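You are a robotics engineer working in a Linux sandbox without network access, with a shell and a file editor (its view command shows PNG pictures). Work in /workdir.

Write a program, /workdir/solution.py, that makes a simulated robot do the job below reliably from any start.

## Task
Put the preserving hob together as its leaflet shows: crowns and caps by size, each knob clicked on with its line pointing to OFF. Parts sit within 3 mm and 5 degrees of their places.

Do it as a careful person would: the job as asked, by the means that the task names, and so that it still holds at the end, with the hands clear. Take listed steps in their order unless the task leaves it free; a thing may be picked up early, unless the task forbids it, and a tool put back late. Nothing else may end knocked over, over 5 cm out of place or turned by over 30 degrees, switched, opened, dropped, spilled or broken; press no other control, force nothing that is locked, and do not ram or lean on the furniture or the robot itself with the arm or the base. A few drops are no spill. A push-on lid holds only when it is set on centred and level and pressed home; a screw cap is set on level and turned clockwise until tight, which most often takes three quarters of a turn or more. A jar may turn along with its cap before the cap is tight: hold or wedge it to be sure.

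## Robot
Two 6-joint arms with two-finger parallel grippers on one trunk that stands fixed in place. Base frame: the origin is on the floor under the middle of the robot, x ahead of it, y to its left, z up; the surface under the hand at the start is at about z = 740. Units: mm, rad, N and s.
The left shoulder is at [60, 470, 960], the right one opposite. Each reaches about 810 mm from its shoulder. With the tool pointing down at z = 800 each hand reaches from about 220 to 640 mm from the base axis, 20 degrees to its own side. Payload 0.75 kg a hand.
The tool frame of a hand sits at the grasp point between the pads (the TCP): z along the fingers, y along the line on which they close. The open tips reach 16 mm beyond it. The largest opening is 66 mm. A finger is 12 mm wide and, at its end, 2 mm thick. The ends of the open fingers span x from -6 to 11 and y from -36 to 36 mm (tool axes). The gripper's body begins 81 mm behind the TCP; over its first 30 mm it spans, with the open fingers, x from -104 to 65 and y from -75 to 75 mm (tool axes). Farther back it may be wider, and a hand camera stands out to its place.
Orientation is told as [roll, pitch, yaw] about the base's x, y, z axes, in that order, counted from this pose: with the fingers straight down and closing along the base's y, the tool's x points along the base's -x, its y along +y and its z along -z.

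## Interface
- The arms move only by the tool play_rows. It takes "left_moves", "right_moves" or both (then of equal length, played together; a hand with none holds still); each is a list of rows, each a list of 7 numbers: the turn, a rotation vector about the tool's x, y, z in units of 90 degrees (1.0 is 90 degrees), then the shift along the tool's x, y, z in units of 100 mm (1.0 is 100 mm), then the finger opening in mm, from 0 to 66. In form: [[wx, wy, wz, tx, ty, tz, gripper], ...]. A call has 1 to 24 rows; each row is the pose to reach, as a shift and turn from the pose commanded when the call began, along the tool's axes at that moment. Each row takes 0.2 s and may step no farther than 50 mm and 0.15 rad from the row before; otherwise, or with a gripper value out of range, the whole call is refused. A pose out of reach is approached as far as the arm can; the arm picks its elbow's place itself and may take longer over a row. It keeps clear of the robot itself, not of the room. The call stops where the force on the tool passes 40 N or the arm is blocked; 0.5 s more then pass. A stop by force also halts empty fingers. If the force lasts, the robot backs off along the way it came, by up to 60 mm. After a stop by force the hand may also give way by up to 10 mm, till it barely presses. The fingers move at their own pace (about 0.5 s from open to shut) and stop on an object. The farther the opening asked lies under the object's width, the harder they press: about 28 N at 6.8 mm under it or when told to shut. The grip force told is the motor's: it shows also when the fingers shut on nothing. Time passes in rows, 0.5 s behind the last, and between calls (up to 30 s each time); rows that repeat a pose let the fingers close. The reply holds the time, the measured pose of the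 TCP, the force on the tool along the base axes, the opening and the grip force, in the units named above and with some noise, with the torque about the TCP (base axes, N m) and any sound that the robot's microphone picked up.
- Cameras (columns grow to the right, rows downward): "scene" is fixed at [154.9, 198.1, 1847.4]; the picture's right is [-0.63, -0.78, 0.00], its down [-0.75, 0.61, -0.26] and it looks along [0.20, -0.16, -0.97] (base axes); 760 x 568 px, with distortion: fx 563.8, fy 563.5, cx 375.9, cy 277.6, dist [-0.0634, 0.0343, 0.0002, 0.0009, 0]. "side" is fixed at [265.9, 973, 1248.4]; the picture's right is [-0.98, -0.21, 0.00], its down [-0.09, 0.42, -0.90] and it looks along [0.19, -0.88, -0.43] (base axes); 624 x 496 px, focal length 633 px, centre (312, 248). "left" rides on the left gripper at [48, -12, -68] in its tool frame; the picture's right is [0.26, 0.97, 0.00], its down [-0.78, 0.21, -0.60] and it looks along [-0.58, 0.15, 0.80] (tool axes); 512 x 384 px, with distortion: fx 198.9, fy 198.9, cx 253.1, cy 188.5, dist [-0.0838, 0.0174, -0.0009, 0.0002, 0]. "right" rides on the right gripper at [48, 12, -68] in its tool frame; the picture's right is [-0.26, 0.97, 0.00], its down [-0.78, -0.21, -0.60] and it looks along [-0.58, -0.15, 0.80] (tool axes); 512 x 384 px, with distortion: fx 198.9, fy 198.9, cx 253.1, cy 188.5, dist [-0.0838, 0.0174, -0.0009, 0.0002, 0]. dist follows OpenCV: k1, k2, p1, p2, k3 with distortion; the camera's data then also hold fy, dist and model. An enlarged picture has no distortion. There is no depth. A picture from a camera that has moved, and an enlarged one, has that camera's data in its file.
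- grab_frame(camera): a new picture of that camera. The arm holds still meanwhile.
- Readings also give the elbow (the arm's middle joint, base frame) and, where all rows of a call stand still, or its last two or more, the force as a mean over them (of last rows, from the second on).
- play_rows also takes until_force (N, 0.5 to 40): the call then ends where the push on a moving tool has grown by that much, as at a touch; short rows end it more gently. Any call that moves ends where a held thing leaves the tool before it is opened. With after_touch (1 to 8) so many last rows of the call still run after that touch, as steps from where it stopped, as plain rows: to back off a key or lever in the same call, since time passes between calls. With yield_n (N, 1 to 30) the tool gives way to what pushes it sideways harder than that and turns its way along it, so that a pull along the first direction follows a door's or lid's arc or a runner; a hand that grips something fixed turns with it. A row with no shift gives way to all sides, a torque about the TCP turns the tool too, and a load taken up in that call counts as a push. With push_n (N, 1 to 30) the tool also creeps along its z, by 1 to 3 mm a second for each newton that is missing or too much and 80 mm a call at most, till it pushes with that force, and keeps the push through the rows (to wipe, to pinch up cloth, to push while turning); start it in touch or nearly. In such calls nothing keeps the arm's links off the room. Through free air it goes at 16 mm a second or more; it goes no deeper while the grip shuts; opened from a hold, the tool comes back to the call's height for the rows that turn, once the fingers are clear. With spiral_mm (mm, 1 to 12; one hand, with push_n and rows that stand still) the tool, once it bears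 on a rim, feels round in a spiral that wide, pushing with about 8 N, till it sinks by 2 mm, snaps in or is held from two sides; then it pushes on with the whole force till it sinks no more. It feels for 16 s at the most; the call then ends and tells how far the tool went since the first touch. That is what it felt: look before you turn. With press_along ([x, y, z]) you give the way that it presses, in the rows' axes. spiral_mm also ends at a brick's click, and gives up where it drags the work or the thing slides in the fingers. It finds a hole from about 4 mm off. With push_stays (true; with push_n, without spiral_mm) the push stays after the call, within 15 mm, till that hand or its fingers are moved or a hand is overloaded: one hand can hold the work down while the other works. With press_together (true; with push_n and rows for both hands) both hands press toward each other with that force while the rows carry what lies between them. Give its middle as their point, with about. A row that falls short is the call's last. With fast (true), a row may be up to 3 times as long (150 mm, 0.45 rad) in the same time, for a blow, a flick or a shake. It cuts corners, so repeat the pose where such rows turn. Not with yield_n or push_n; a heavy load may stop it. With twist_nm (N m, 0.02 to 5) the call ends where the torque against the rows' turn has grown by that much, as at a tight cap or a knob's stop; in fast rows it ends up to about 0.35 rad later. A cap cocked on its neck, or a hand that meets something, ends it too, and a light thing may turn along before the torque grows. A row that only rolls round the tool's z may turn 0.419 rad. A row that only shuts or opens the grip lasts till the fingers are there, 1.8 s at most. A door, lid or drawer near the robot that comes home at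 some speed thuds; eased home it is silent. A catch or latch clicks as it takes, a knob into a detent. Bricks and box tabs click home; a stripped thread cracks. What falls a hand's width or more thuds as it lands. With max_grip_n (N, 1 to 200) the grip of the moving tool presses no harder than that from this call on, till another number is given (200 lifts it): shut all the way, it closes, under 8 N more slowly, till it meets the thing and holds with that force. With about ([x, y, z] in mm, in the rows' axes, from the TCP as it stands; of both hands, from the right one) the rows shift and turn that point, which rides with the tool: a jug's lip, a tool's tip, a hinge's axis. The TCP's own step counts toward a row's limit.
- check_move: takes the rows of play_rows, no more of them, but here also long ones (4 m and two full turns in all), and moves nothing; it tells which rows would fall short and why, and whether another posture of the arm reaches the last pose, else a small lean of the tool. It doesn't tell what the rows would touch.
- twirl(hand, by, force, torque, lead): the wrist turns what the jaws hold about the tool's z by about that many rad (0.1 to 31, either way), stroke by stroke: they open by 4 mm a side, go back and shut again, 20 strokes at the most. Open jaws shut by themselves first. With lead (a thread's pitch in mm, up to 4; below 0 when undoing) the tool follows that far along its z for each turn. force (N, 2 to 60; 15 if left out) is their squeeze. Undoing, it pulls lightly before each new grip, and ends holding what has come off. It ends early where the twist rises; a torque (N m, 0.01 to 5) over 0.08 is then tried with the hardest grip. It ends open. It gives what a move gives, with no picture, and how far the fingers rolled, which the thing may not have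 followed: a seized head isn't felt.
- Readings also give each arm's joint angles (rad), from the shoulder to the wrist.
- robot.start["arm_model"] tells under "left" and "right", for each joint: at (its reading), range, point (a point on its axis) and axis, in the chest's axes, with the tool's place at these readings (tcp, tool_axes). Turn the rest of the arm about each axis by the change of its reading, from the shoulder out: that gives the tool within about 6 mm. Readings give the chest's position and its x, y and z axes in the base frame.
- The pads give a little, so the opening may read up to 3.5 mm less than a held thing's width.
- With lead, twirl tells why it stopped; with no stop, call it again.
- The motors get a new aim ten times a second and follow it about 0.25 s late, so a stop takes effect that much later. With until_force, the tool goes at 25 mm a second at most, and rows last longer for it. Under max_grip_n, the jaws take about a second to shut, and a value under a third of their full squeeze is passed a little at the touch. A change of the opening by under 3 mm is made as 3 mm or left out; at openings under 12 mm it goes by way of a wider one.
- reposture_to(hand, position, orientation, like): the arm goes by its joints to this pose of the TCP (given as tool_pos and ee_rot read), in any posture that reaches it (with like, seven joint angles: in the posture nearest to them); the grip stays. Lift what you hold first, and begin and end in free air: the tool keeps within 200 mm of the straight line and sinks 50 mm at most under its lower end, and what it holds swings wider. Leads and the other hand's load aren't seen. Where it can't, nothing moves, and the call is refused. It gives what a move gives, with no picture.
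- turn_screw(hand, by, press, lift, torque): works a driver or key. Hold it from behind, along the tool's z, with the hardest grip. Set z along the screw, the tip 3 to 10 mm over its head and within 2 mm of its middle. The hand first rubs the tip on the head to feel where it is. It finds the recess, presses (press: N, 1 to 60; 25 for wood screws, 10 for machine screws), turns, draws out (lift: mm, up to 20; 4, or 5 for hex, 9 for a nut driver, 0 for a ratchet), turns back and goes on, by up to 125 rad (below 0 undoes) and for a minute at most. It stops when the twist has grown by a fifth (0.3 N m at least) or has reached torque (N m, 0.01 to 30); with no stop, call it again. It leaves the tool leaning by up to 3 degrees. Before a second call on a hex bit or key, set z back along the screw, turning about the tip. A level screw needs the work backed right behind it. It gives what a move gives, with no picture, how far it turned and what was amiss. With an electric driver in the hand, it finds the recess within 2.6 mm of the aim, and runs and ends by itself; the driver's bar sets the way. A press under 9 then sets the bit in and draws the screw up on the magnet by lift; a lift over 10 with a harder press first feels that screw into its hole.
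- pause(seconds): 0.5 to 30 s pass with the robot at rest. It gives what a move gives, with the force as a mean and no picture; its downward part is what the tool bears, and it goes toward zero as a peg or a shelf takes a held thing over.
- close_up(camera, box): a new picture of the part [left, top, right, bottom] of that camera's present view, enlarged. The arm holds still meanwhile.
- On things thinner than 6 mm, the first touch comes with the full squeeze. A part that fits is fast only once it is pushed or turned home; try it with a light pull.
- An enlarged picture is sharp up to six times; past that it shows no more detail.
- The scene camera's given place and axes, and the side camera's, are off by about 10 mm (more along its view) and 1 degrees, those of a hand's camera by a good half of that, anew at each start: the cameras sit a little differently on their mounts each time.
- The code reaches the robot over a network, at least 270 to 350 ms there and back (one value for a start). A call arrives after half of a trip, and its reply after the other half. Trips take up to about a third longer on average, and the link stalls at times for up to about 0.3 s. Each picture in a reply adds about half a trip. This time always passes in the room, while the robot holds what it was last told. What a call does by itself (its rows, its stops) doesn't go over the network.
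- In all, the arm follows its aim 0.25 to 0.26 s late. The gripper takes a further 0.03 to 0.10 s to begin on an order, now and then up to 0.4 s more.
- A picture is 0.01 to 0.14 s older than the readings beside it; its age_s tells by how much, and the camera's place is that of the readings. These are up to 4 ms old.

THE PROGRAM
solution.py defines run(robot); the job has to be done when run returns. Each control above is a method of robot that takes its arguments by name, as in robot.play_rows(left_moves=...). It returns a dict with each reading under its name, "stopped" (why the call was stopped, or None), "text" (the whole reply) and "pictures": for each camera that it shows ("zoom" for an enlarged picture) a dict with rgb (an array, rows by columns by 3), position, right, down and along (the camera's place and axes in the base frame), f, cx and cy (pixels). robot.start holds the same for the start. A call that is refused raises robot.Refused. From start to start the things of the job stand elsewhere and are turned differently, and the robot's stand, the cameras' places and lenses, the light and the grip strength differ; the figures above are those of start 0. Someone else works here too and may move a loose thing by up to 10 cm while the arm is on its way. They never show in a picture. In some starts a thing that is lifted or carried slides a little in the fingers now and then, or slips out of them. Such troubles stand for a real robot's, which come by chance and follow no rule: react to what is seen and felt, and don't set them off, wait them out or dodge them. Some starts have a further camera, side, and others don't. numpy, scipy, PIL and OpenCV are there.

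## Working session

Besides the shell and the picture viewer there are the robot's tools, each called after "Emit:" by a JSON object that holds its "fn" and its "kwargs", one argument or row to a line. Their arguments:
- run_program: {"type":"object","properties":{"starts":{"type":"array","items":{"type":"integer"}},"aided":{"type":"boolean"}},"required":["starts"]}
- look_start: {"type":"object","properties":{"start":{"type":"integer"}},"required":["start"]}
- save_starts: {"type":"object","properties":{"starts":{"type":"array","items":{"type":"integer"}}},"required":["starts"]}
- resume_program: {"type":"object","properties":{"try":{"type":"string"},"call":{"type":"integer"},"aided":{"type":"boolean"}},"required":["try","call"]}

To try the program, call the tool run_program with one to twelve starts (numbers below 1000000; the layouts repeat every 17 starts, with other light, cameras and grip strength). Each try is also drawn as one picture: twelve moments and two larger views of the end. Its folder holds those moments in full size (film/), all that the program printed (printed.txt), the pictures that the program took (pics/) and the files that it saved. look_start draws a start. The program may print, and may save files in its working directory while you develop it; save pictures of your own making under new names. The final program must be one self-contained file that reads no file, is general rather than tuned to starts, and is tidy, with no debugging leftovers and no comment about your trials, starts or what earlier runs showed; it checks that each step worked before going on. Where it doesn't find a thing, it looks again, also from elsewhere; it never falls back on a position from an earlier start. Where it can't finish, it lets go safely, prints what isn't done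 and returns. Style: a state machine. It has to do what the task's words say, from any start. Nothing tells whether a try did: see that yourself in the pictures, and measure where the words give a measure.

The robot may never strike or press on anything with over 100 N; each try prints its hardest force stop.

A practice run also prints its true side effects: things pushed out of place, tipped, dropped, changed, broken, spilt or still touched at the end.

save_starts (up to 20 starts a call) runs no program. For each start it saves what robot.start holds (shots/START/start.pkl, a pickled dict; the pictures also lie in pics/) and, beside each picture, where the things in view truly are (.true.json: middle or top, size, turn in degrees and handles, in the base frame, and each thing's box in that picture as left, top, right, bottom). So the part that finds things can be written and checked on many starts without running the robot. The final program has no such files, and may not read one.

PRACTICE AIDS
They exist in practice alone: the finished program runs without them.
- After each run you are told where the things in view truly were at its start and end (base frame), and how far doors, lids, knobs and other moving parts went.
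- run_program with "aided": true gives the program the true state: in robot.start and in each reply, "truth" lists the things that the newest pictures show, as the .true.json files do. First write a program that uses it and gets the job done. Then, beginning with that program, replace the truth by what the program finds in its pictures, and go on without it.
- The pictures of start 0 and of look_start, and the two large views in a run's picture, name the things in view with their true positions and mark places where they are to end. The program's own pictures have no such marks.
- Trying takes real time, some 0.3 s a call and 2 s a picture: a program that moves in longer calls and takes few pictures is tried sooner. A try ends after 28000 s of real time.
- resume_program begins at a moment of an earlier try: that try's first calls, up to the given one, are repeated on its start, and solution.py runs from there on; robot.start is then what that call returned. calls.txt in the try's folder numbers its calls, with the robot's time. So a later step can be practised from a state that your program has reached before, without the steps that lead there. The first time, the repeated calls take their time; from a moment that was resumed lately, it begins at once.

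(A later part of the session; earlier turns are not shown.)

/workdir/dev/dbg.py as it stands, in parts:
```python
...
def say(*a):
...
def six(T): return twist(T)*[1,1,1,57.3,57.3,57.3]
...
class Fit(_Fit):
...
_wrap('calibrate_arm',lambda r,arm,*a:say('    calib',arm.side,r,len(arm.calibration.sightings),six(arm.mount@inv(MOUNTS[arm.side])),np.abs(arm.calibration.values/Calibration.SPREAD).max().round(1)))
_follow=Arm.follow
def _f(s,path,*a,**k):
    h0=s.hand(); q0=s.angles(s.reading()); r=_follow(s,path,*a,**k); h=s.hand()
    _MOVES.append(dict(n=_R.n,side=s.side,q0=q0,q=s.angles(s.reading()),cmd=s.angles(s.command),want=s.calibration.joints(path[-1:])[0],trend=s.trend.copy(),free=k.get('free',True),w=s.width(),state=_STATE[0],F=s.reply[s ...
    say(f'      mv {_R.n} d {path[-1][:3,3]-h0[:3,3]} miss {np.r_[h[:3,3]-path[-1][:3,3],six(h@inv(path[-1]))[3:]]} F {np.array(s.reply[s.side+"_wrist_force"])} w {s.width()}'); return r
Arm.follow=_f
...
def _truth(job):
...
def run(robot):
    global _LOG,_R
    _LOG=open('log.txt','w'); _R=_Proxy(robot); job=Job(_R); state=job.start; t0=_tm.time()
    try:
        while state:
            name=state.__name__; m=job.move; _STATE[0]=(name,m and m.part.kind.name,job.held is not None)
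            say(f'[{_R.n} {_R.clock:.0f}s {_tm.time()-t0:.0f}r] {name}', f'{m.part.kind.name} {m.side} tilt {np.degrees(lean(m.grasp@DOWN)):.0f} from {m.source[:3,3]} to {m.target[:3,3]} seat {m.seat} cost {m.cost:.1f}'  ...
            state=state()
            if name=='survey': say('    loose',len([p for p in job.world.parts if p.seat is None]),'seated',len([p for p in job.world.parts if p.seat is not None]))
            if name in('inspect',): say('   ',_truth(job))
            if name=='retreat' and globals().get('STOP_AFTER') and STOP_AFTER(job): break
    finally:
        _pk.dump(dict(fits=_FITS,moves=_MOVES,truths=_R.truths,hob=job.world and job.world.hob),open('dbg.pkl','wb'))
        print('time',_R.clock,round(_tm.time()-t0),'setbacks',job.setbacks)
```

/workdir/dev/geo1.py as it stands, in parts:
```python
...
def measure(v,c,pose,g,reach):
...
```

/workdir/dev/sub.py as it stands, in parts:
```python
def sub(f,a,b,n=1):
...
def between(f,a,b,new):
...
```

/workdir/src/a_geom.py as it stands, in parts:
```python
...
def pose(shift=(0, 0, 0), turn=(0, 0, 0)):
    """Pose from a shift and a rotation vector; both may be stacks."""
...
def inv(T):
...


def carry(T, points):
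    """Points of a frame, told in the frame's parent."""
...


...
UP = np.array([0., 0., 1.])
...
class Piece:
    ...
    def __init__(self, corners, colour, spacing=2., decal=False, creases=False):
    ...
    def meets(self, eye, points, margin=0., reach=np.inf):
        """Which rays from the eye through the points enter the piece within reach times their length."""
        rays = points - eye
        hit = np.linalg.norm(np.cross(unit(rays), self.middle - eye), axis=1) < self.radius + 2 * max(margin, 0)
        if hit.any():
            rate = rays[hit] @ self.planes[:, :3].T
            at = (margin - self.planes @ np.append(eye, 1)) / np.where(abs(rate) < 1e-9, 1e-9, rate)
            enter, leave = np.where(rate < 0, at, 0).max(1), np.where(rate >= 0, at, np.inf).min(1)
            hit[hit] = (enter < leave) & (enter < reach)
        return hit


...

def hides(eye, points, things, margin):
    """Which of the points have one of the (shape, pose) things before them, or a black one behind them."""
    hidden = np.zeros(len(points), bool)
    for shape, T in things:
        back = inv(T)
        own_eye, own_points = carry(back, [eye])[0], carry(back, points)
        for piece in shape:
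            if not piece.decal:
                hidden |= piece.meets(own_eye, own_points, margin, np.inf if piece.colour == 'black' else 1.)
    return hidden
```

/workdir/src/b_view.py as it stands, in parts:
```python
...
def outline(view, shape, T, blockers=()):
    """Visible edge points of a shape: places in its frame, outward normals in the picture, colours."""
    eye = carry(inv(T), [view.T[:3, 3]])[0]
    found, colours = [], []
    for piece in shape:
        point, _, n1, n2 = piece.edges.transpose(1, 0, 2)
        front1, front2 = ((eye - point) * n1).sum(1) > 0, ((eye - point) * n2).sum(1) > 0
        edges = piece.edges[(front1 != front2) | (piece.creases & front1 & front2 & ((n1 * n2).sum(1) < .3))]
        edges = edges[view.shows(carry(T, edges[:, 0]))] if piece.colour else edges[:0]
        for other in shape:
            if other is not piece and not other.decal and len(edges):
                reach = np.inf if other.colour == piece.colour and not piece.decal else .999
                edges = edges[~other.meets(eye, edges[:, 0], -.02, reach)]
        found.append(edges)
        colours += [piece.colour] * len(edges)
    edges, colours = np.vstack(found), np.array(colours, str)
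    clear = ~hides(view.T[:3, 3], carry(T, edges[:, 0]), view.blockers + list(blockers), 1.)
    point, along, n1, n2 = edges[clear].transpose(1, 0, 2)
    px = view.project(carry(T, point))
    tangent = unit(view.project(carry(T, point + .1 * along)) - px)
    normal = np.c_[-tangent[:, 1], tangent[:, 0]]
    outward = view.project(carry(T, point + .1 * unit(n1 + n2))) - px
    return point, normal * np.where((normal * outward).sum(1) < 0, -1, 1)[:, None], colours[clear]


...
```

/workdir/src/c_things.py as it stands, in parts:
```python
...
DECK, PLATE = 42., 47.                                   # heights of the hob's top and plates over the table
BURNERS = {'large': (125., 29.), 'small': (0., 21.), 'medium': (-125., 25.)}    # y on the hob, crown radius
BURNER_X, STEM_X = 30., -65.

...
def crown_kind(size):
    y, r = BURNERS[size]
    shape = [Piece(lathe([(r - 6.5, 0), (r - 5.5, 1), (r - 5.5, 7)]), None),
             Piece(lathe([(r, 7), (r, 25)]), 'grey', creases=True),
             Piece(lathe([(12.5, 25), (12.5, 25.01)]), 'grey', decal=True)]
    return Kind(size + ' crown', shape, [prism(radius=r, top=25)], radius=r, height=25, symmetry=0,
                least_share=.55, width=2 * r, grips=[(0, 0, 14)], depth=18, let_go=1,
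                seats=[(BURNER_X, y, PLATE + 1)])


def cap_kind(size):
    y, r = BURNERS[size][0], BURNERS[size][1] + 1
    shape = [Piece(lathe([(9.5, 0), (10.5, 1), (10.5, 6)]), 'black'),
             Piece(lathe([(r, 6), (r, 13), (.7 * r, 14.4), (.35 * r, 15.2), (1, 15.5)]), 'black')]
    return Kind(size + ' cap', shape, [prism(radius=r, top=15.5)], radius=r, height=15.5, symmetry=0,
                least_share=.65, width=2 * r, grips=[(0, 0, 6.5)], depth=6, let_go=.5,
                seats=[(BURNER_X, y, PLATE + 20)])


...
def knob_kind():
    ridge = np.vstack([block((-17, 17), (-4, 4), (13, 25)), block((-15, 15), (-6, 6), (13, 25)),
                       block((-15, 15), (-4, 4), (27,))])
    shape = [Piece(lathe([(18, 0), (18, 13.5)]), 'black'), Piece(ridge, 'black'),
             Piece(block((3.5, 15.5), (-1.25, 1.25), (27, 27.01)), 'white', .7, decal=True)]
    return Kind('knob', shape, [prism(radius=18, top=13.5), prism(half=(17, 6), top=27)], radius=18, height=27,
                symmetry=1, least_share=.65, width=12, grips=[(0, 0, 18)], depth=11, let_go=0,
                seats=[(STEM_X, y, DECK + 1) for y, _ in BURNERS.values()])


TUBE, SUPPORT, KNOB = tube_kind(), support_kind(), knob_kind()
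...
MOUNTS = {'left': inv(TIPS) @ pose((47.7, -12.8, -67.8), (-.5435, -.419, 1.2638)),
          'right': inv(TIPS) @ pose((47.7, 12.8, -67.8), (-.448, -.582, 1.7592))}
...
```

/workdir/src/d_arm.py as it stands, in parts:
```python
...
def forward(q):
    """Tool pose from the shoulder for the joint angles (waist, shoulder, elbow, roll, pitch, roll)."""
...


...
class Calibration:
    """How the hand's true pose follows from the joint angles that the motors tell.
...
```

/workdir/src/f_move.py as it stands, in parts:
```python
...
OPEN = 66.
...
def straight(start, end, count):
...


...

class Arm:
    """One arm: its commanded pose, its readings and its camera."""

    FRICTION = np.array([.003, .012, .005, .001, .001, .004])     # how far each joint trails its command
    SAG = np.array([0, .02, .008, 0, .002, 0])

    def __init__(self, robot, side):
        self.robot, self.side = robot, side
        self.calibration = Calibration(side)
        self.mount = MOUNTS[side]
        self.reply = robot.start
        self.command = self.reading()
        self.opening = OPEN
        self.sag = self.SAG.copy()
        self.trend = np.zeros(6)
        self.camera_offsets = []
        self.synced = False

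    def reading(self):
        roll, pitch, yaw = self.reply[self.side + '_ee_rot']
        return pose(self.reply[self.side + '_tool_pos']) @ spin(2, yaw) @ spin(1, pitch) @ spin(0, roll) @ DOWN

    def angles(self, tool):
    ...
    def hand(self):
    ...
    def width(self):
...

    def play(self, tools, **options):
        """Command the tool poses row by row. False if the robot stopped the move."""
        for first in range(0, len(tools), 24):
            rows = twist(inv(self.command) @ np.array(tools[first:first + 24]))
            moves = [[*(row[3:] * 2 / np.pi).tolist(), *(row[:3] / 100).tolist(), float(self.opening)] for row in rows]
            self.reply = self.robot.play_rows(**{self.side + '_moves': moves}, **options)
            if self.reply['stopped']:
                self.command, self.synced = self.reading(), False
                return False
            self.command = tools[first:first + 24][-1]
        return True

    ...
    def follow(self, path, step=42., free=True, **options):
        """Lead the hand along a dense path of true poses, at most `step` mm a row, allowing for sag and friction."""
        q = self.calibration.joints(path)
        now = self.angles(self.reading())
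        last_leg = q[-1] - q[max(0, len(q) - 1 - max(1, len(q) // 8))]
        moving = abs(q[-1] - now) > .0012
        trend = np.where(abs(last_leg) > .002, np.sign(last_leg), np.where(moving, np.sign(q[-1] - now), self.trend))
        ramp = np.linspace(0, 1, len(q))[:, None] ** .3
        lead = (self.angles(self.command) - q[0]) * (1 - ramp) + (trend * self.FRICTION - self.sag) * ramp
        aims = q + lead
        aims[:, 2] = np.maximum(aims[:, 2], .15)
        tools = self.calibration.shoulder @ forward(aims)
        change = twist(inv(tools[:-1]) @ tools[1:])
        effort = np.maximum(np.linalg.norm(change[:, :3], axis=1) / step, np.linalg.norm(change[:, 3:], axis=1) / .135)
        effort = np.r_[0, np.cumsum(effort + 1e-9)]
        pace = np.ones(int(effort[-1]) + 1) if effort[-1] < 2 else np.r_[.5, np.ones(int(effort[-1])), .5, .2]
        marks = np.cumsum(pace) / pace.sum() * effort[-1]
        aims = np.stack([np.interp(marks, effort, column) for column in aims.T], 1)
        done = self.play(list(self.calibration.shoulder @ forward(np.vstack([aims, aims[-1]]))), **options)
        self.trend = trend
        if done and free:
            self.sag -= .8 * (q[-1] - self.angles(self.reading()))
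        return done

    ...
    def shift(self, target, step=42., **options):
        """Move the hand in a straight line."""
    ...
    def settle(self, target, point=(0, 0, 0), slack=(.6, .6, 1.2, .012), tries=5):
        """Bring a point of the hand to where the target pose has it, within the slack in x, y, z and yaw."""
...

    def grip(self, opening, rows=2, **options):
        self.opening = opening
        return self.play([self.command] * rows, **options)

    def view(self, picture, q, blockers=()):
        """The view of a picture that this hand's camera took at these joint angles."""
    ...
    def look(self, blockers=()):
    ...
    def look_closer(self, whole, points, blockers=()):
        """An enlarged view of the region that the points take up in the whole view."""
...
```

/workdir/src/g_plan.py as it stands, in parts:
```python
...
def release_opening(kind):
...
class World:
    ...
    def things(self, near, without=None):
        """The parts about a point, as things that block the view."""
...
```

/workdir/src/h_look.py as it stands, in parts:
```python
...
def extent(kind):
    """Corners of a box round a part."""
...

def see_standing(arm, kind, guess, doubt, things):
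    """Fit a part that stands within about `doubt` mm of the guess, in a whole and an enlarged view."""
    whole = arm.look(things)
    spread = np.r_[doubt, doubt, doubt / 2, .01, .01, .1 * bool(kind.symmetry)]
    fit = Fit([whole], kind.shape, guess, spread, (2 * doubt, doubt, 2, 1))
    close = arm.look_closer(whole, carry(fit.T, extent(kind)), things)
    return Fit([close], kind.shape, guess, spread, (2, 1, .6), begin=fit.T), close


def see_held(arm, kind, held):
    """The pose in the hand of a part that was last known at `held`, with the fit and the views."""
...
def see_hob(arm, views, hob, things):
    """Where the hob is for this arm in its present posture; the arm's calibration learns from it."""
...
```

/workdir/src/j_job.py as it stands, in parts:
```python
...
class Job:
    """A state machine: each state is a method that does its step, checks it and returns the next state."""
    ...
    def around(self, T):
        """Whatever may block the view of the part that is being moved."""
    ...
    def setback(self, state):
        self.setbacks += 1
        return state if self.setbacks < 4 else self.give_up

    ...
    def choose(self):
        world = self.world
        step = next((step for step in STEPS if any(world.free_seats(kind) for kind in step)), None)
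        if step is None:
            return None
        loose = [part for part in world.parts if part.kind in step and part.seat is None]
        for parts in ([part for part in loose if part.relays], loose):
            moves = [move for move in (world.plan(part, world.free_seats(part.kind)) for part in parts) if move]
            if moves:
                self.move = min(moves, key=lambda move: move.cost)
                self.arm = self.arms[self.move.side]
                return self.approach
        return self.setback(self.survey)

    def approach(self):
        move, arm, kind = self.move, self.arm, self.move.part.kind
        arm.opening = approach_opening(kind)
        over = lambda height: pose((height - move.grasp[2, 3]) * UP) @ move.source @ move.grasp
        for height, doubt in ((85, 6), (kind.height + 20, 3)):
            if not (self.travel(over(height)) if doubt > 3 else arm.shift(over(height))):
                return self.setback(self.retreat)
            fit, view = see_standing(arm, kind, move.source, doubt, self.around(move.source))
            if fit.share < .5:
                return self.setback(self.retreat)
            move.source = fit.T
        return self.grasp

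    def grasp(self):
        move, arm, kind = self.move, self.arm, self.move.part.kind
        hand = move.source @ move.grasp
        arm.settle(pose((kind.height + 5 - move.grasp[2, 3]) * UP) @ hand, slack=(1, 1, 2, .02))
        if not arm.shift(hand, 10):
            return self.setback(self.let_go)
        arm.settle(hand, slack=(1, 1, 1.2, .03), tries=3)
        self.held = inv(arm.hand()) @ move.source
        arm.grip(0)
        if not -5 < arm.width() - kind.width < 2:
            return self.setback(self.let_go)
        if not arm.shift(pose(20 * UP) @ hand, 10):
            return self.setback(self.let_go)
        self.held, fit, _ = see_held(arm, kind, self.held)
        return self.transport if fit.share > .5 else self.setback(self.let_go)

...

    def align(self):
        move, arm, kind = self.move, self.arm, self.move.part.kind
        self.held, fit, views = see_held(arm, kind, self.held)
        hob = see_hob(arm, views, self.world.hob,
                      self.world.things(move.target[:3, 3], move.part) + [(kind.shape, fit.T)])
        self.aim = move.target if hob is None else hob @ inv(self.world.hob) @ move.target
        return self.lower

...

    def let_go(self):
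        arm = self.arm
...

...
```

```bash
cd /workdir/dev; head -1 ../runs/010_start1/printed.txt | cut -c100-600; python3 - <<'E'
from sub import *
between('src/a_geom.py','def hides(',None,'''def hides(eye, points, dark, things):
    """Which of the points have one of the (shape, pose) things before them, or are dark with a black one behind."""
    hidden = np.zeros(len(points), bool)
    for shape, T in things:
        back = inv(T)
        own_eye, own_points = carry(back, [eye])[0], carry(back, points)
        for piece in shape:
            if not piece.decal:
                hidden |= piece.meets(own_eye, own_points, 1., np.where(dark & (piece.colour == 'black'), np.inf, 1.))
    return hidden
''')
sub('src/a_geom.py',"(enter < leave) & (enter < reach)","(enter < leave) & (enter < np.broadcast_to(reach, hit.shape)[hit])")
sub('src/b_view.py',"carry(T, edges[:, 0]), view.blockers + list(blockers), 1.)","carry(T, edges[:, 0]), colours == 'black', view.blockers + list(blockers))")
sub('src/c_things.py',"BURNER_X, STEM_X = 30., -65.","BURNER_X, STEM_X = 30., -66.")
sub('src/c_things.py',"depth=11, let_go=0,\n                seats=[(STEM_X, y, DECK + 1)","depth=12, let_go=1.5,\n                seats=[(STEM_X, y, DECK + .3)")
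sub('src/c_things.py',"depth=18, let_go=1,","depth=17, let_go=0,")
sub('src/c_things.py',"depth=6, let_go=.5,","depth=6, let_go=0,")
between('src/f_move.py','    FRICTION = ','    def reading','''    def __init__(self, robot, side):
        self.robot, self.side = robot, side
        self.calibration = Calibration(side)
        self.mount = MOUNTS[side]
        self.reply = robot.start
        self.command = self.reading()
        self.opening = OPEN
        self.trend = np.zeros(6)                         # the way each joint went last
        self.droop, self.droop_doubt = np.zeros(6), 1.   # sag beyond the expected, and how little it is known
        self.camera_offsets = []
        self.synced = False
        self.heard = ''

''')
sub('src/f_move.py','''class Arm:''','''def trail(q, trend):
    """How far the joints come to rest from their command, by sag and by friction against the way they went."""
    lever = np.linalg.norm(forward(q)[:2, 3]) / 500
    sag = np.array([0, .025 * lever - .004, .007, 0, .001, 0])
    return sag - trend * np.array([.0045, .003 + .0095 * lever, .0055, .001, .0015, .0045])


class Arm:''')
sub('src/f_move.py',"""**options)
            if self.reply['stopped']:""","""**options)
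            self.heard += self.reply['text'].partition('heard:')[2].partition('\\n')[0]
            if self.reply['stopped']:""")
sub('src/f_move.py',"(trend * self.FRICTION - self.sag) * ramp","-(trail(q[-1], trend) + self.droop) * ramp")
sub('src/f_move.py',"(1 - ramp) + -(trail","(1 - ramp) - (trail")
sub('src/f_move.py',"moving = abs(q[-1] - now) > .0012","moving = abs(q[-1] - now) > .002")
sub('src/f_move.py',"""        if done and free:
            self.sag -= .8 * (q[-1] - self.angles(self.reading()))
""","""        self.droop_doubt += .15 + (abs(q[-1] - now).max() / .15) ** 2
        if done and free:
            gain = self.droop_doubt / (self.droop_doubt + 1)
            self.droop += gain * np.clip(self.angles(self.reading()) - q[-1], -.03, .03)
            self.droop_doubt = gain
""")
sub('src/f_move.py',"""    def grip(self, opening, rows=2, **options):
        self.opening = opening
        return self.play([self.command] * rows, **options)
""","""    def relax(self):
        \"\"\"Command the arm to where it is, so that it neither presses nor pulls.\"\"\"
        q, self.trend = self.angles(self.reading()), np.zeros(6)
        rest = self.calibration.shoulder @ forward(q - trail(q, self.trend) - self.droop)
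        return self.play(list(straight(self.command, rest, 4)[1:]))

    def grip(self, opening):
        self.opening = opening
        self.droop_doubt += 2
        return self.play([self.command] * 2)

    def push(self):
        \"\"\"The force with which the hand presses down.\"\"\"
        return self.reply[self.side + '_wrist_force'][2]
""")
sub('src/h_look.py','''def see_standing(arm, kind, guess, doubt, things):
    """Fit a part that stands within about `doubt` mm of the guess, in a whole and an enlarged view."""
    whole = arm.look(things)
    spread = np.r_[doubt, doubt, doubt / 2, .01, .01, .1 * bool(kind.symmetry)]
    fit = Fit([whole], kind.shape, guess, spread, (2 * doubt, doubt, 2, 1))
    close = arm.look_closer(whole, carry(fit.T, extent(kind)), things)
    return Fit([close], kind.shape, guess, spread, (2, 1, .6), begin=fit.T), close
''','''def see_standing(arm, kind, guess, doubt, things, tilt=.01):
    """Fit a part that stands within about `doubt` mm of the guess; gives the fit and the views."""
    whole = arm.look()
    spread = np.r_[doubt, doubt, doubt / 2, tilt, tilt, .1 * bool(kind.symmetry)]
    fit = Fit([whole], kind.shape, guess, spread, (2 * doubt, doubt, 2, 1), blockers=things)
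    close = arm.look_closer(whole, carry(fit.T, extent(kind)))
    return Fit([close], kind.shape, guess, spread, (2, 1, .6), blockers=things, begin=fit.T), [whole, close]
''')
between('src/j_job.py','    def align(self):','    def let_go(self):','''    def measure(self, fit, views):
        """The part's pose in the frame of its target, both as the views show them."""
        move, world = self.move, self.world
        on_hand = inv(views[-1].hand) @ fit.T
        hob = see_hob(self.arm, views, world.hob, world.things(move.target[:3, 3], move.part) + [(move.part.kind.shape, fit.T)])
        self.aim = move.target if hob is None else hob @ inv(world.hob) @ move.target
        return inv(self.aim) @ self.arm.calibration.hand(views[-1].q) @ on_hand

    def over(self, height, aside=(0, 0)):
        """The hand's pose that has the held part at a height over its target."""
        return pose((*aside, height)) @ self.aim @ inv(self.held)

    def height(self):
        return (inv(self.aim) @ self.arm.hand() @ self.held)[2, 3]

    def align(self):
        self.held, fit, views = see_held(self.arm, self.move.part.kind, self.held)
        self.measure(fit, views)
        return self.lower

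    def lower(self):
        move, arm, kind = self.move, self.arm, self.move.part.kind
        depth, let_go = (0, 0) if move.seat is None else (kind.depth, kind.let_go)
        top = depth
        arm.shift(self.over(top + 9), 10)
        for attempt in range(5):
            aside = .5 * (attempt > 1) * np.array([np.cos(2.1 * attempt), np.sin(2.1 * attempt)])
            arm.settle(self.over(top + 3.5, aside), self.held[:3, 3], (.8, .8, 1.5, .015), 3)
            goal = top + 2
            while goal > let_go - 3:
                goal = max(min(goal, self.height()) - 7, let_go - 3)
                if not arm.shift(self.over(goal, aside), 4, free=False):
                    return self.setback(self.let_go)
                if self.height() > max(goal + 3.5, let_go + 2.2):
                    break
            else:
                return self.check
            top = min(depth, self.height())
            arm.shift(self.over(top + 6), 10)
        return self.back_off

    def back_off(self):
        self.arm.shift(self.over(self.move.part.kind.depth + 14), 10)
        self.retries += 1
        return self.align if self.retries < 5 else self.setback(self.let_go)

    def check(self):
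        move, kind = self.move, self.move.part.kind
        self.held, fit, views = see_held(self.arm, kind, self.held)
        off = self.measure(fit, views)
        if move.seat is None:
            return self.release
        if np.linalg.norm(off[:2, 3]) > 3 or off[2, 3] > kind.let_go + (5 if kind is TUBE else 2.8):
            return self.back_off
        return self.press if kind is KNOB else self.release

    def press(self):
        arm = self.arm
        arm.heard = ''
        for depth in np.arange(10, 60, 4):
            if not arm.shift(self.over(-depth), 5, free=False) or 'snap' in arm.heard or arm.push() > 33:
                break
        return self.release

    def release(self):
        move, arm, kind = self.move, self.arm, self.move.part.kind
        arm.relax()
        arm.grip(release_opening(kind))
        self.held = None
        move.part.T, move.part.seat = move.target, move.seat
        move.part.relays += move.seat is None
        arm.shift(pose((kind.height + 18 - move.grasp[2, 3]) * UP) @ arm.hand(), 15)
        return self.inspect

    def inspect(self):
        move, arm, kind = self.move, self.arm, self.move.part.kind
        if move.seat is not None:
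            arm.grip(OPEN)
            fit, views = see_standing(arm, kind, self.aim, 3, self.around(move.target), .04)
            self.measure(fit, views)
        return self.retreat

''')
sub('src/j_job.py',"""                return self.approach
""","""                self.retries = 0
                return self.approach
""")
sub('src/j_job.py',"fit, view = see_standing","fit, _ = see_standing")
sub('src/j_job.py',"""        arm.settle(pose((kind.height + 5 - move.grasp[2, 3]) * UP) @ hand, slack=(1, 1, 2, .02))
""","""        arm.settle(pose((kind.height + 6 - move.grasp[2, 3]) * UP) @ hand, slack=(1.3, 1.3, 3, .02))
""")
sub('src/j_job.py',"arm.settle(hand, slack=(1, 1, 1.2, .03), tries=3)","arm.settle(hand, slack=(1.4, 1.4, 1.6, .03), tries=3)")
sub('src/j_job.py',"if not arm.shift(pose(20 * UP) @ hand, 10):","if not arm.shift(pose((30 if kind is SUPPORT else 20) * UP) @ hand, 10):")
sub('src/j_job.py',"self.setbacks < 4","self.setbacks < 8")
sub('dev/dbg.py',"_follow=Arm.follow","""_meas=Job.measure
def _m(s,fit,views):
    r=_meas(s,fit,views); say('    OFF',six(r),_truth(s)); return r
Job.measure=_m
_follow=Arm.follow""")
sub('dev/dbg.py',"""w {s.width()}'); return r""","""w {s.width()}', (f'h {_JOB.height():.1f} '+_truth(_JOB)[5:]) if _STATE[0][0] in('lower','press') else ''); return r""")
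sub('dev/dbg.py',"global _LOG,_R","global _LOG,_R,_JOB")
sub('dev/dbg.py',"job=Job(_R);","_JOB=job=Job(_R);")
E
python3 build.py dbg.py; cd ..; python3 -c "import solution"
```

```text
ft_grip_width', 'left_grip_force', 'left_joint angles', 'left_elbow', 'right_tool_pos', 'right_ee_rot', 'right_wrist_force', 'right_torque', 'right_grip_width', 'right_grip_force', 'right_joint angles', 'right_elbow', "left joints allow a turn about the tool's z of", 'chest position', 'chest axes', 'truth', 'pictures', 'arm_model']
```

Emit:
{"fn": "run_program", "kwargs": {
  "starts": [1,2,4,5,7,10,11,15],
  "aided": true
}}

```text
start 1: the program ran to its end; ended at 1176 s after 892 calls; force stops 0; side effects: none; picture: runs/012_start1/film.png
truly, at the start (base frame, mm): mixer tube middle [372.0, 155.0, 761.0], turned -121.0 degrees; large burner crown middle [694.0, -256.0, 752.0], turned -86.0 degrees; large burner cap middle [329.0, -253.0, 748.0], turned 130.0 degrees; pan support middle [642.0, 443.0, 766.0], turned -36.0 degrees; mixer tube middle [317.0, 341.0, 761.0], turned 180.0 degrees; small burner crown middle [608.0, -322.0, 752.0], turned 12.0 degrees; small burner cap middle [344.0, -340.0, 748.0], turned 109.0 degrees; pan support middle [421.0, 287.0, 766.0], turned -86.0 degrees; mixer tube middle [635.0, 326.0, 761.0], turned -124.0 degrees; medium burner crown middle [475.0, -275.0, 752.0], turned -102.0 degrees; medium burner cap middle [419.0, -370.0, 748.0], turned -172.0 degrees; pan support middle [361.0, 438.0, 766.0], turned -19.0 degrees; hob knob middle [347.0, 1.0, 753.0], turned -157.0 degrees; hob knob middle [359.0, -64.0, 753.0], turned -8.0 degrees; hob knob middle [275.0, -72.0, 753.0], turned 35.0 degrees; preserving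 hob middle [503.0, 0.0, 773.0], turned -90.0 degrees
truly, at the end (base frame, mm): mixer tube middle [534.0, 134.0, 783.0], turned -168.0 degrees; large burner crown middle [534.0, 135.0, 800.0], turned -56.0 degrees; large burner cap middle [535.0, 135.0, 815.0], turned 41.0 degrees; pan support middle [534.0, 134.0, 808.0], turned 0.0 degrees; mixer tube middle [533.0, -115.0, 783.0], turned 124.0 degrees; small burner crown middle [534.0, 11.0, 800.0], turned 88.0 degrees; small burner cap middle [534.0, 11.0, 815.0], turned -131.0 degrees; pan support middle [533.0, -114.0, 808.0], turned 90.0 degrees; mixer tube middle [533.0, 10.0, 783.0], turned -112.0 degrees; medium burner crown middle [534.0, -115.0, 800.0], turned 176.0 degrees; medium burner cap middle [534.0, -114.0, 815.0], turned 98.0 degrees; pan support middle [534.0, 9.0, 808.0], turned -90.0 degrees; hob knob middle [437.0, 135.0, 796.0], turned -90.0 degrees; hob knob middle [437.0, -115.0, 796.0], turned -90.0 degrees; hob knob middle [437.0, 10.0, 796.0], turned -91.0 degrees
time 1171.8 747 setbacks 1

start 2: the program ran to its end; ended at 1185 s after 806 calls; force stops 0; side effects: none; picture: runs/012_start2/film.png
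truly, at the start (base frame, mm): mixer tube middle [396.0, 51.0, 761.0], turned -138.0 degrees; large burner crown middle [612.0, -254.0, 752.0], turned -85.0 degrees; large burner cap middle [384.0, -221.0, 748.0], turned 110.0 degrees; pan support middle [579.0, 290.0, 766.0], turned -77.0 degrees; mixer tube middle [390.0, 124.0, 761.0], turned -143.0 degrees; small burner crown middle [689.0, -322.0, 752.0], turned -60.0 degrees; small burner cap middle [357.0, -327.0, 748.0], turned -113.0 degrees; pan support middle [355.0, 232.0, 766.0], turned -94.0 degrees; mixer tube middle [337.0, 384.0, 761.0], turned 120.0 degrees; medium burner crown middle [475.0, -260.0, 752.0], turned 64.0 degrees; medium burner cap middle [499.0, -377.0, 748.0], turned -90.0 degrees; pan support middle [466.0, 455.0, 766.0], turned -87.0 degrees; hob knob middle [355.0, -29.0, 753.0], turned -95.0 degrees; hob knob middle [414.0, -92.0, 753.0], turned 100.0 degrees; hob knob middle [350.0, -111.0, 753.0], turned 89.0 degrees; preserving hob middle [553.0, 0.0, 773.0], turned -90.0 degrees
truly, at the end (base frame, mm): mixer tube middle [583.0, 135.0, 783.0], turned -112.0 degrees; large burner crown middle [584.0, 135.0, 800.0], turned -86.0 degrees; large burner cap middle [585.0, 135.0, 815.0], turned -158.0 degrees; pan support middle [584.0, 135.0, 808.0], turned -90.0 degrees; mixer tube middle [583.0, -115.0, 783.0], turned -157.0 degrees; small burner crown middle [583.0, 10.0, 800.0], turned 30.0 degrees; small burner cap middle [583.0, 10.0, 815.0], turned 21.0 degrees; pan support middle [584.0, 10.0, 808.0], turned 180.0 degrees; mixer tube middle [583.0, 10.0, 783.0], turned -180.0 degrees; medium burner crown middle [584.0, -114.0, 800.0], turned 3.0 degrees; medium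 burner cap middle [584.0, -114.0, 815.0], turned -15.0 degrees; pan support middle [583.0, -115.0, 808.0], turned 90.0 degrees; hob knob middle [355.0, -29.0, 753.0], turned -95.0 degrees; hob knob middle [414.0, -92.0, 753.0], turned 100.0 degrees; hob knob middle [350.0, -111.0, 753.0], turned 89.0 degrees
Not done
time 1152.2 769 setbacks 8

start 4: the program ran to its end; ended at 266 s after 227 calls; force stops 0; side effects: none; picture: runs/012_start4/film.png
truly, at the start (base frame, mm): mixer tube middle [292.0, 237.0, 761.0], turned -68.0 degrees; large burner crown middle [643.0, -266.0, 752.0], turned -171.0 degrees; large burner cap middle [378.0, -267.0, 748.0], turned -83.0 degrees; pan support middle [674.0, 322.0, 766.0], turned 73.0 degrees; mixer tube middle [370.0, 278.0, 761.0], turned -166.0 degrees; small burner crown middle [547.0, -344.0, 752.0], turned -144.0 degrees; small burner cap middle [372.0, -384.0, 748.0], turned 58.0 degrees; pan support middle [516.0, 320.0, 766.0], turned 7.0 degrees; mixer tube middle [283.0, -240.0, 761.0], turned -108.0 degrees; medium burner crown middle [482.0, -251.0, 752.0], turned -104.0 degrees; medium burner cap middle [448.0, -372.0, 748.0], turned -2.0 degrees; pan support middle [361.0, 464.0, 766.0], turned -13.0 degrees; hob knob middle [361.0, 3.0, 753.0], turned -87.0 degrees; hob knob middle [317.0, -88.0, 753.0], turned 176.0 degrees; hob knob middle [308.0, -182.0, 753.0], turned -165.0 degrees; preserving hob middle [503.0, 0.0, 773.0], turned -90.0 degrees
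truly, at the end (base frame, mm): mixer tube middle [292.0, 237.0, 761.0], turned -68.0 degrees; large burner crown middle [643.0, -266.0, 752.0], turned -171.0 degrees; large burner cap middle [378.0, -267.0, 748.0], turned -83.0 degrees; pan support middle [674.0, 322.0, 766.0], turned 73.0 degrees; mixer tube middle [534.0, 135.0, 783.0], turned 167.0 degrees; small burner crown middle [547.0, -344.0, 752.0], turned -144.0 degrees; small burner cap middle [372.0, -384.0, 748.0], turned 58.0 degrees; pan support middle [516.0, 320.0, 766.0], turned 7.0 degrees; mixer tube middle [533.0, -115.0, 783.0], turned 144.0 degrees; medium burner crown middle [482.0, -251.0, 752.0], turned -104.0 degrees; medium burner cap middle [448.0, -372.0, 748.0], turned -2.0 degrees; pan support middle [361.0, 464.0, 766.0], turned -13.0 degrees; hob knob middle [361.0, 3.0, 753.0], turned -87.0 degrees; hob knob middle [317.0, -88.0, 753.0], turned 176.0 degrees; hob knob middle [308.0, -182.0, 753.0], turned -165.0 degrees
Not done
time 226.0 209 setbacks 8

start 5: the program ran to its end; ended at 1241 s after 880 calls; force stops 0; side effects: none; picture: runs/012_start5/film.png
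truly, at the start (base frame, mm): mixer tube middle [333.0, 336.0, 761.0], turned 47.0 degrees; large burner crown middle [654.0, -277.0, 752.0], turned 139.0 degrees; large burner cap middle [319.0, -223.0, 748.0], turned -89.0 degrees; pan support middle [675.0, 378.0, 766.0], turned 132.0 degrees; mixer tube middle [281.0, 206.0, 761.0], turned -4.0 degrees; small burner crown middle [516.0, -338.0, 752.0], turned -64.0 degrees; small burner cap middle [320.0, -316.0, 748.0], turned -127.0 degrees; pan support middle [461.0, 355.0, 766.0], turned -71.0 degrees; mixer tube middle [333.0, 292.0, 761.0], turned -178.0 degrees; medium burner crown middle [485.0, -261.0, 752.0], turned -83.0 degrees; medium burner cap middle [404.0, -316.0, 748.0], turned 146.0 degrees; pan support middle [382.0, 522.0, 766.0], turned 177.0 degrees; hob knob middle [342.0, 162.0, 753.0], turned 38.0 degrees; hob knob middle [334.0, 57.0, 753.0], turned -143.0 degrees; hob knob middle [352.0, -29.0, 753.0], turned 70.0 degrees; preserving hob middle [503.0, 50.0, 773.0], turned -90.0 degrees
truly, at the end (base frame, mm): mixer tube middle [534.0, -65.0, 783.0], turned -65.0 degrees; large burner crown middle [534.0, 185.0, 800.0], turned 136.0 degrees; large burner cap middle [534.0, 185.0, 815.0], turned -74.0 degrees; pan support middle [534.0, 59.0, 808.0], turned 180.0 degrees; mixer tube middle [534.0, 185.0, 783.0], turned 11.0 degrees; small burner crown middle [533.0, 59.0, 800.0], turned 3.0 degrees; small burner cap middle [532.0, 59.0, 815.0], turned 121.0 degrees; pan support middle [533.0, 184.0, 808.0], turned -90.0 degrees; mixer tube middle [533.0, 60.0, 783.0], turned 67.0 degrees; medium burner crown middle [534.0, -64.0, 800.0], turned -145.0 degrees; medium burner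 cap middle [534.0, -64.0, 815.0], turned 86.0 degrees; pan support middle [534.0, -64.0, 808.0], turned -90.0 degrees; hob knob middle [437.0, 60.0, 796.0], turned -89.0 degrees; hob knob middle [437.0, 185.0, 796.0], turned -91.0 degrees; hob knob middle [437.0, -65.0, 796.0], turned -90.0 degrees
time 1237.4 793 setbacks 0

start 7: the program ran to its end; ended at 1375 s after 941 calls; force stops 0; side effects: none; picture: runs/012_start7/film.png
truly, at the start (base frame, mm): mixer tube middle [681.0, 168.0, 761.0], turned 96.0 degrees; large burner crown middle [608.0, -275.0, 752.0], turned -90.0 degrees; large burner cap middle [447.0, -251.0, 748.0], turned 178.0 degrees; pan support middle [749.0, 356.0, 766.0], turned 124.0 degrees; mixer tube middle [336.0, 21.0, 761.0], turned -2.0 degrees; small burner crown middle [758.0, -305.0, 752.0], turned 142.0 degrees; small burner cap middle [359.0, -311.0, 748.0], turned -77.0 degrees; pan support middle [461.0, 319.0, 766.0], turned -87.0 degrees; mixer tube middle [336.0, 258.0, 761.0], turned -111.0 degrees; medium burner crown middle [526.0, -281.0, 752.0], turned -24.0 degrees; medium burner cap middle [519.0, -389.0, 748.0], turned -92.0 degrees; pan support middle [446.0, 451.0, 766.0], turned 4.0 degrees; hob knob middle [391.0, -14.0, 753.0], turned -11.0 degrees; hob knob middle [377.0, -93.0, 753.0], turned 60.0 degrees; hob knob middle [339.0, -201.0, 753.0], turned 109.0 degrees; preserving hob middle [553.0, 0.0, 773.0], turned -90.0 degrees
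truly, at the end (base frame, mm): mixer tube middle [583.0, -115.0, 783.0], turned 81.0 degrees; large burner crown middle [584.0, 134.0, 800.0], turned -34.0 degrees; large burner cap middle [584.0, 134.0, 815.0], turned 115.0 degrees; pan support middle [584.0, -115.0, 808.0], turned 0.0 degrees; mixer tube middle [584.0, 135.0, 783.0], turned 40.0 degrees; small burner crown middle [583.0, 10.0, 800.0], turned 123.0 degrees; small burner cap middle [583.0, 10.0, 815.0], turned 166.0 degrees; pan support middle [582.0, 135.0, 808.0], turned 0.0 degrees; mixer tube middle [583.0, 9.0, 783.0], turned 149.0 degrees; medium burner crown middle [584.0, -115.0, 800.0], turned 20.0 degrees; medium burner cap middle [584.0, -115.0, 815.0], turned -18.0 degrees; pan support middle [584.0, 9.0, 808.0], turned -90.0 degrees; hob knob middle [487.0, -115.0, 796.0], turned -90.0 degrees; hob knob middle [487.0, 135.0, 796.0], turned -91.0 degrees; hob knob middle [487.0, 10.0, 796.0], turned -90.0 degrees
time 1370.8 870 setbacks 3

start 10: the program ran to its end; ended at 341 s after 281 calls; force stops 4, the hardest at 44 N; side effects: none; picture: runs/012_start10/film.png
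truly, at the start (base frame, mm): mixer tube middle [335.0, 213.0, 761.0], turned 63.0 degrees; large burner crown middle [578.0, -173.0, 752.0], turned -179.0 degrees; large burner cap middle [340.0, -182.0, 748.0], turned 33.0 degrees; pan support middle [646.0, 475.0, 766.0], turned -5.0 degrees; mixer tube middle [416.0, -14.0, 761.0], turned -128.0 degrees; small burner crown middle [618.0, -261.0, 752.0], turned -103.0 degrees; small burner cap middle [385.0, -294.0, 748.0], turned -19.0 degrees; pan support middle [489.0, 389.0, 766.0], turned -79.0 degrees; mixer tube middle [353.0, -19.0, 761.0], turned 178.0 degrees; medium burner crown middle [439.0, -157.0, 752.0], turned -78.0 degrees; medium burner cap middle [461.0, -256.0, 748.0], turned -4.0 degrees; pan support middle [399.0, 555.0, 766.0], turned -14.0 degrees; hob knob middle [382.0, 140.0, 753.0], turned 119.0 degrees; hob knob middle [393.0, 43.0, 753.0], turned 25.0 degrees; hob knob middle [377.0, -82.0, 753.0], turned -59.0 degrees; preserving hob middle [553.0, 100.0, 773.0], turned -90.0 degrees
truly, at the end (base frame, mm): mixer tube middle [481.0, 255.0, 791.0], turned 97.0 degrees; large burner crown middle [578.0, -173.0, 752.0], turned -179.0 degrees; large burner cap middle [340.0, -182.0, 748.0], turned 33.0 degrees; pan support middle [646.0, 475.0, 766.0], turned -5.0 degrees; mixer tube middle [583.0, 110.0, 783.0], turned -113.0 degrees; small burner crown middle [618.0, -261.0, 752.0], turned -103.0 degrees; small burner cap middle [385.0, -294.0, 748.0], turned -19.0 degrees; pan support middle [489.0, 389.0, 766.0], turned -79.0 degrees; mixer tube middle [583.0, 235.0, 783.0], turned -143.0 degrees; medium burner crown middle [439.0, -157.0, 752.0], turned -78.0 degrees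; medium burner cap middle [461.0, -256.0, 748.0], turned -4.0 degrees; pan support middle [399.0, 555.0, 766.0], turned -14.0 degrees; hob knob middle [382.0, 140.0, 753.0], turned 119.0 degrees; hob knob middle [393.0, 43.0, 753.0], turned 25.0 degrees; hob knob middle [377.0, -82.0, 753.0], turned -59.0 degrees
Not done
time 306.6 264 setbacks 8

start 11: the program ran to its end; ended at 1354 s after 938 calls; force stops 0; side effects: none; picture: runs/012_start11/film.png
truly, at the start (base frame, mm): mixer tube middle [390.0, 292.0, 761.0], turned 131.0 degrees; large burner crown middle [683.0, -186.0, 752.0], turned 80.0 degrees; large burner cap middle [381.0, -205.0, 748.0], turned 95.0 degrees; pan support middle [399.0, 390.0, 766.0], turned -92.0 degrees; mixer tube middle [344.0, 175.0, 761.0], turned -23.0 degrees; small burner crown middle [631.0, -263.0, 752.0], turned -73.0 degrees; small burner cap middle [367.0, -287.0, 748.0], turned 171.0 degrees; pan support middle [755.0, 514.0, 766.0], turned -125.0 degrees; mixer tube middle [408.0, 208.0, 761.0], turned -155.0 degrees; medium burner crown middle [566.0, -183.0, 752.0], turned -90.0 degrees; medium burner cap middle [508.0, -268.0, 748.0], turned -4.0 degrees; pan support middle [507.0, 531.0, 766.0], turned 175.0 degrees; hob knob middle [400.0, 87.0, 753.0], turned -156.0 degrees; hob knob middle [407.0, 16.0, 753.0], turned -150.0 degrees; hob knob middle [412.0, -125.0, 753.0], turned 173.0 degrees; preserving hob middle [553.0, 100.0, 773.0], turned -90.0 degrees
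truly, at the end (base frame, mm): mixer tube middle [583.0, -15.0, 783.0], turned 22.0 degrees; large burner crown middle [584.0, 235.0, 800.0], turned 97.0 degrees; large burner cap middle [584.0, 235.0, 815.0], turned 170.0 degrees; pan support middle [584.0, 109.0, 808.0], turned 0.0 degrees; mixer tube middle [583.0, 235.0, 783.0], turned -23.0 degrees; small burner crown middle [583.0, 110.0, 800.0], turned -2.0 degrees; small burner cap middle [582.0, 111.0, 815.0], turned -138.0 degrees; pan support middle [584.0, -11.0, 811.0], turned 1.0 degrees; mixer tube middle [583.0, 110.0, 783.0], turned 146.0 degrees; medium burner crown middle [583.0, -15.0, 800.0], turned -60.0 degrees; medium burner cap middle [583.0, -16.0, 815.0], turned 102.0 degrees; pan support middle [582.0, 235.0, 808.0], turned 180.0 degrees; hob knob middle [487.0, 235.0, 796.0], turned -90.0 degrees; hob knob middle [487.0, 110.0, 796.0], turned -90.0 degrees; hob knob middle [487.0, -15.0, 796.0], turned -90.0 degrees
time 1349.9 862 setbacks 1

start 15: the program ran to its end; ended at 1253 s after 904 calls; force stops 0; side effects: none; picture: runs/012_start15/film.png
truly, at the start (base frame, mm): mixer tube middle [390.0, 1.0, 761.0], turned -92.0 degrees; large burner crown middle [549.0, -278.0, 752.0], turned -69.0 degrees; large burner cap middle [338.0, -338.0, 748.0], turned -104.0 degrees; pan support middle [598.0, 305.0, 766.0], turned -172.0 degrees; mixer tube middle [387.0, -208.0, 761.0], turned -9.0 degrees; small burner crown middle [712.0, -345.0, 752.0], turned -74.0 degrees; small burner cap middle [431.0, -357.0, 748.0], turned -85.0 degrees; pan support middle [443.0, 295.0, 766.0], turned 164.0 degrees; mixer tube middle [412.0, 57.0, 761.0], turned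 103.0 degrees; medium burner crown middle [448.0, -282.0, 752.0], turned -54.0 degrees; medium burner cap middle [506.0, -389.0, 748.0], turned -75.0 degrees; pan support middle [655.0, 446.0, 766.0], turned -91.0 degrees; hob knob middle [323.0, -7.0, 753.0], turned -90.0 degrees; hob knob middle [413.0, -57.0, 753.0], turned -115.0 degrees; hob knob middle [416.0, -146.0, 753.0], turned 106.0 degrees; preserving hob middle [553.0, 0.0, 773.0], turned -90.0 degrees
truly, at the end (base frame, mm): mixer tube middle [584.0, -115.0, 783.0], turned -131.0 degrees; large burner crown middle [584.0, 135.0, 800.0], turned -27.0 degrees; large burner cap middle [585.0, 135.0, 815.0], turned 160.0 degrees; pan support middle [584.0, 10.0, 808.0], turned -89.0 degrees; mixer tube middle [583.0, 10.0, 783.0], turned -113.0 degrees; small burner crown middle [584.0, 10.0, 800.0], turned -71.0 degrees; small burner cap middle [584.0, 11.0, 815.0], turned -162.0 degrees; pan support middle [582.0, -116.0, 808.0], turned 0.0 degrees; mixer tube middle [583.0, 135.0, 783.0], turned 128.0 degrees; medium burner crown middle [584.0, -115.0, 800.0], turned -1.0 degrees; medium burner cap middle [584.0, -115.0, 815.0], turned -126.0 degrees; pan support middle [584.0, 135.0, 808.0], turned -90.0 degrees; hob knob middle [487.0, 135.0, 796.0], turned -90.0 degrees; hob knob middle [487.0, -115.0, 796.0], turned -90.0 degrees; hob knob middle [487.0, 10.0, 796.0], turned -90.0 degrees
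time 1249.0 801 setbacks 1
```

```bash
cd /workdir; ls; wc -l src/*.py; ls runs | tail -12; df -h . | tail -1; nproc
```

```text
dev
pics
runs
shots
solution.py
src
start0
v
  120 src/a_geom.py
  164 src/b_view.py
  137 src/c_things.py
   90 src/d_arm.py
  185 src/e_scene.py
  192 src/f_move.py
  190 src/g_plan.py
   71 src/h_look.py
  236 src/j_job.py
 1385 total
009_start10
009_start2
010_start1
011_start1
012_start1
012_start10
012_start11
012_start15
012_start2
012_start4
012_start5
012_start7
/dev/vda        252G  3.8G   78G   5% /
2
```

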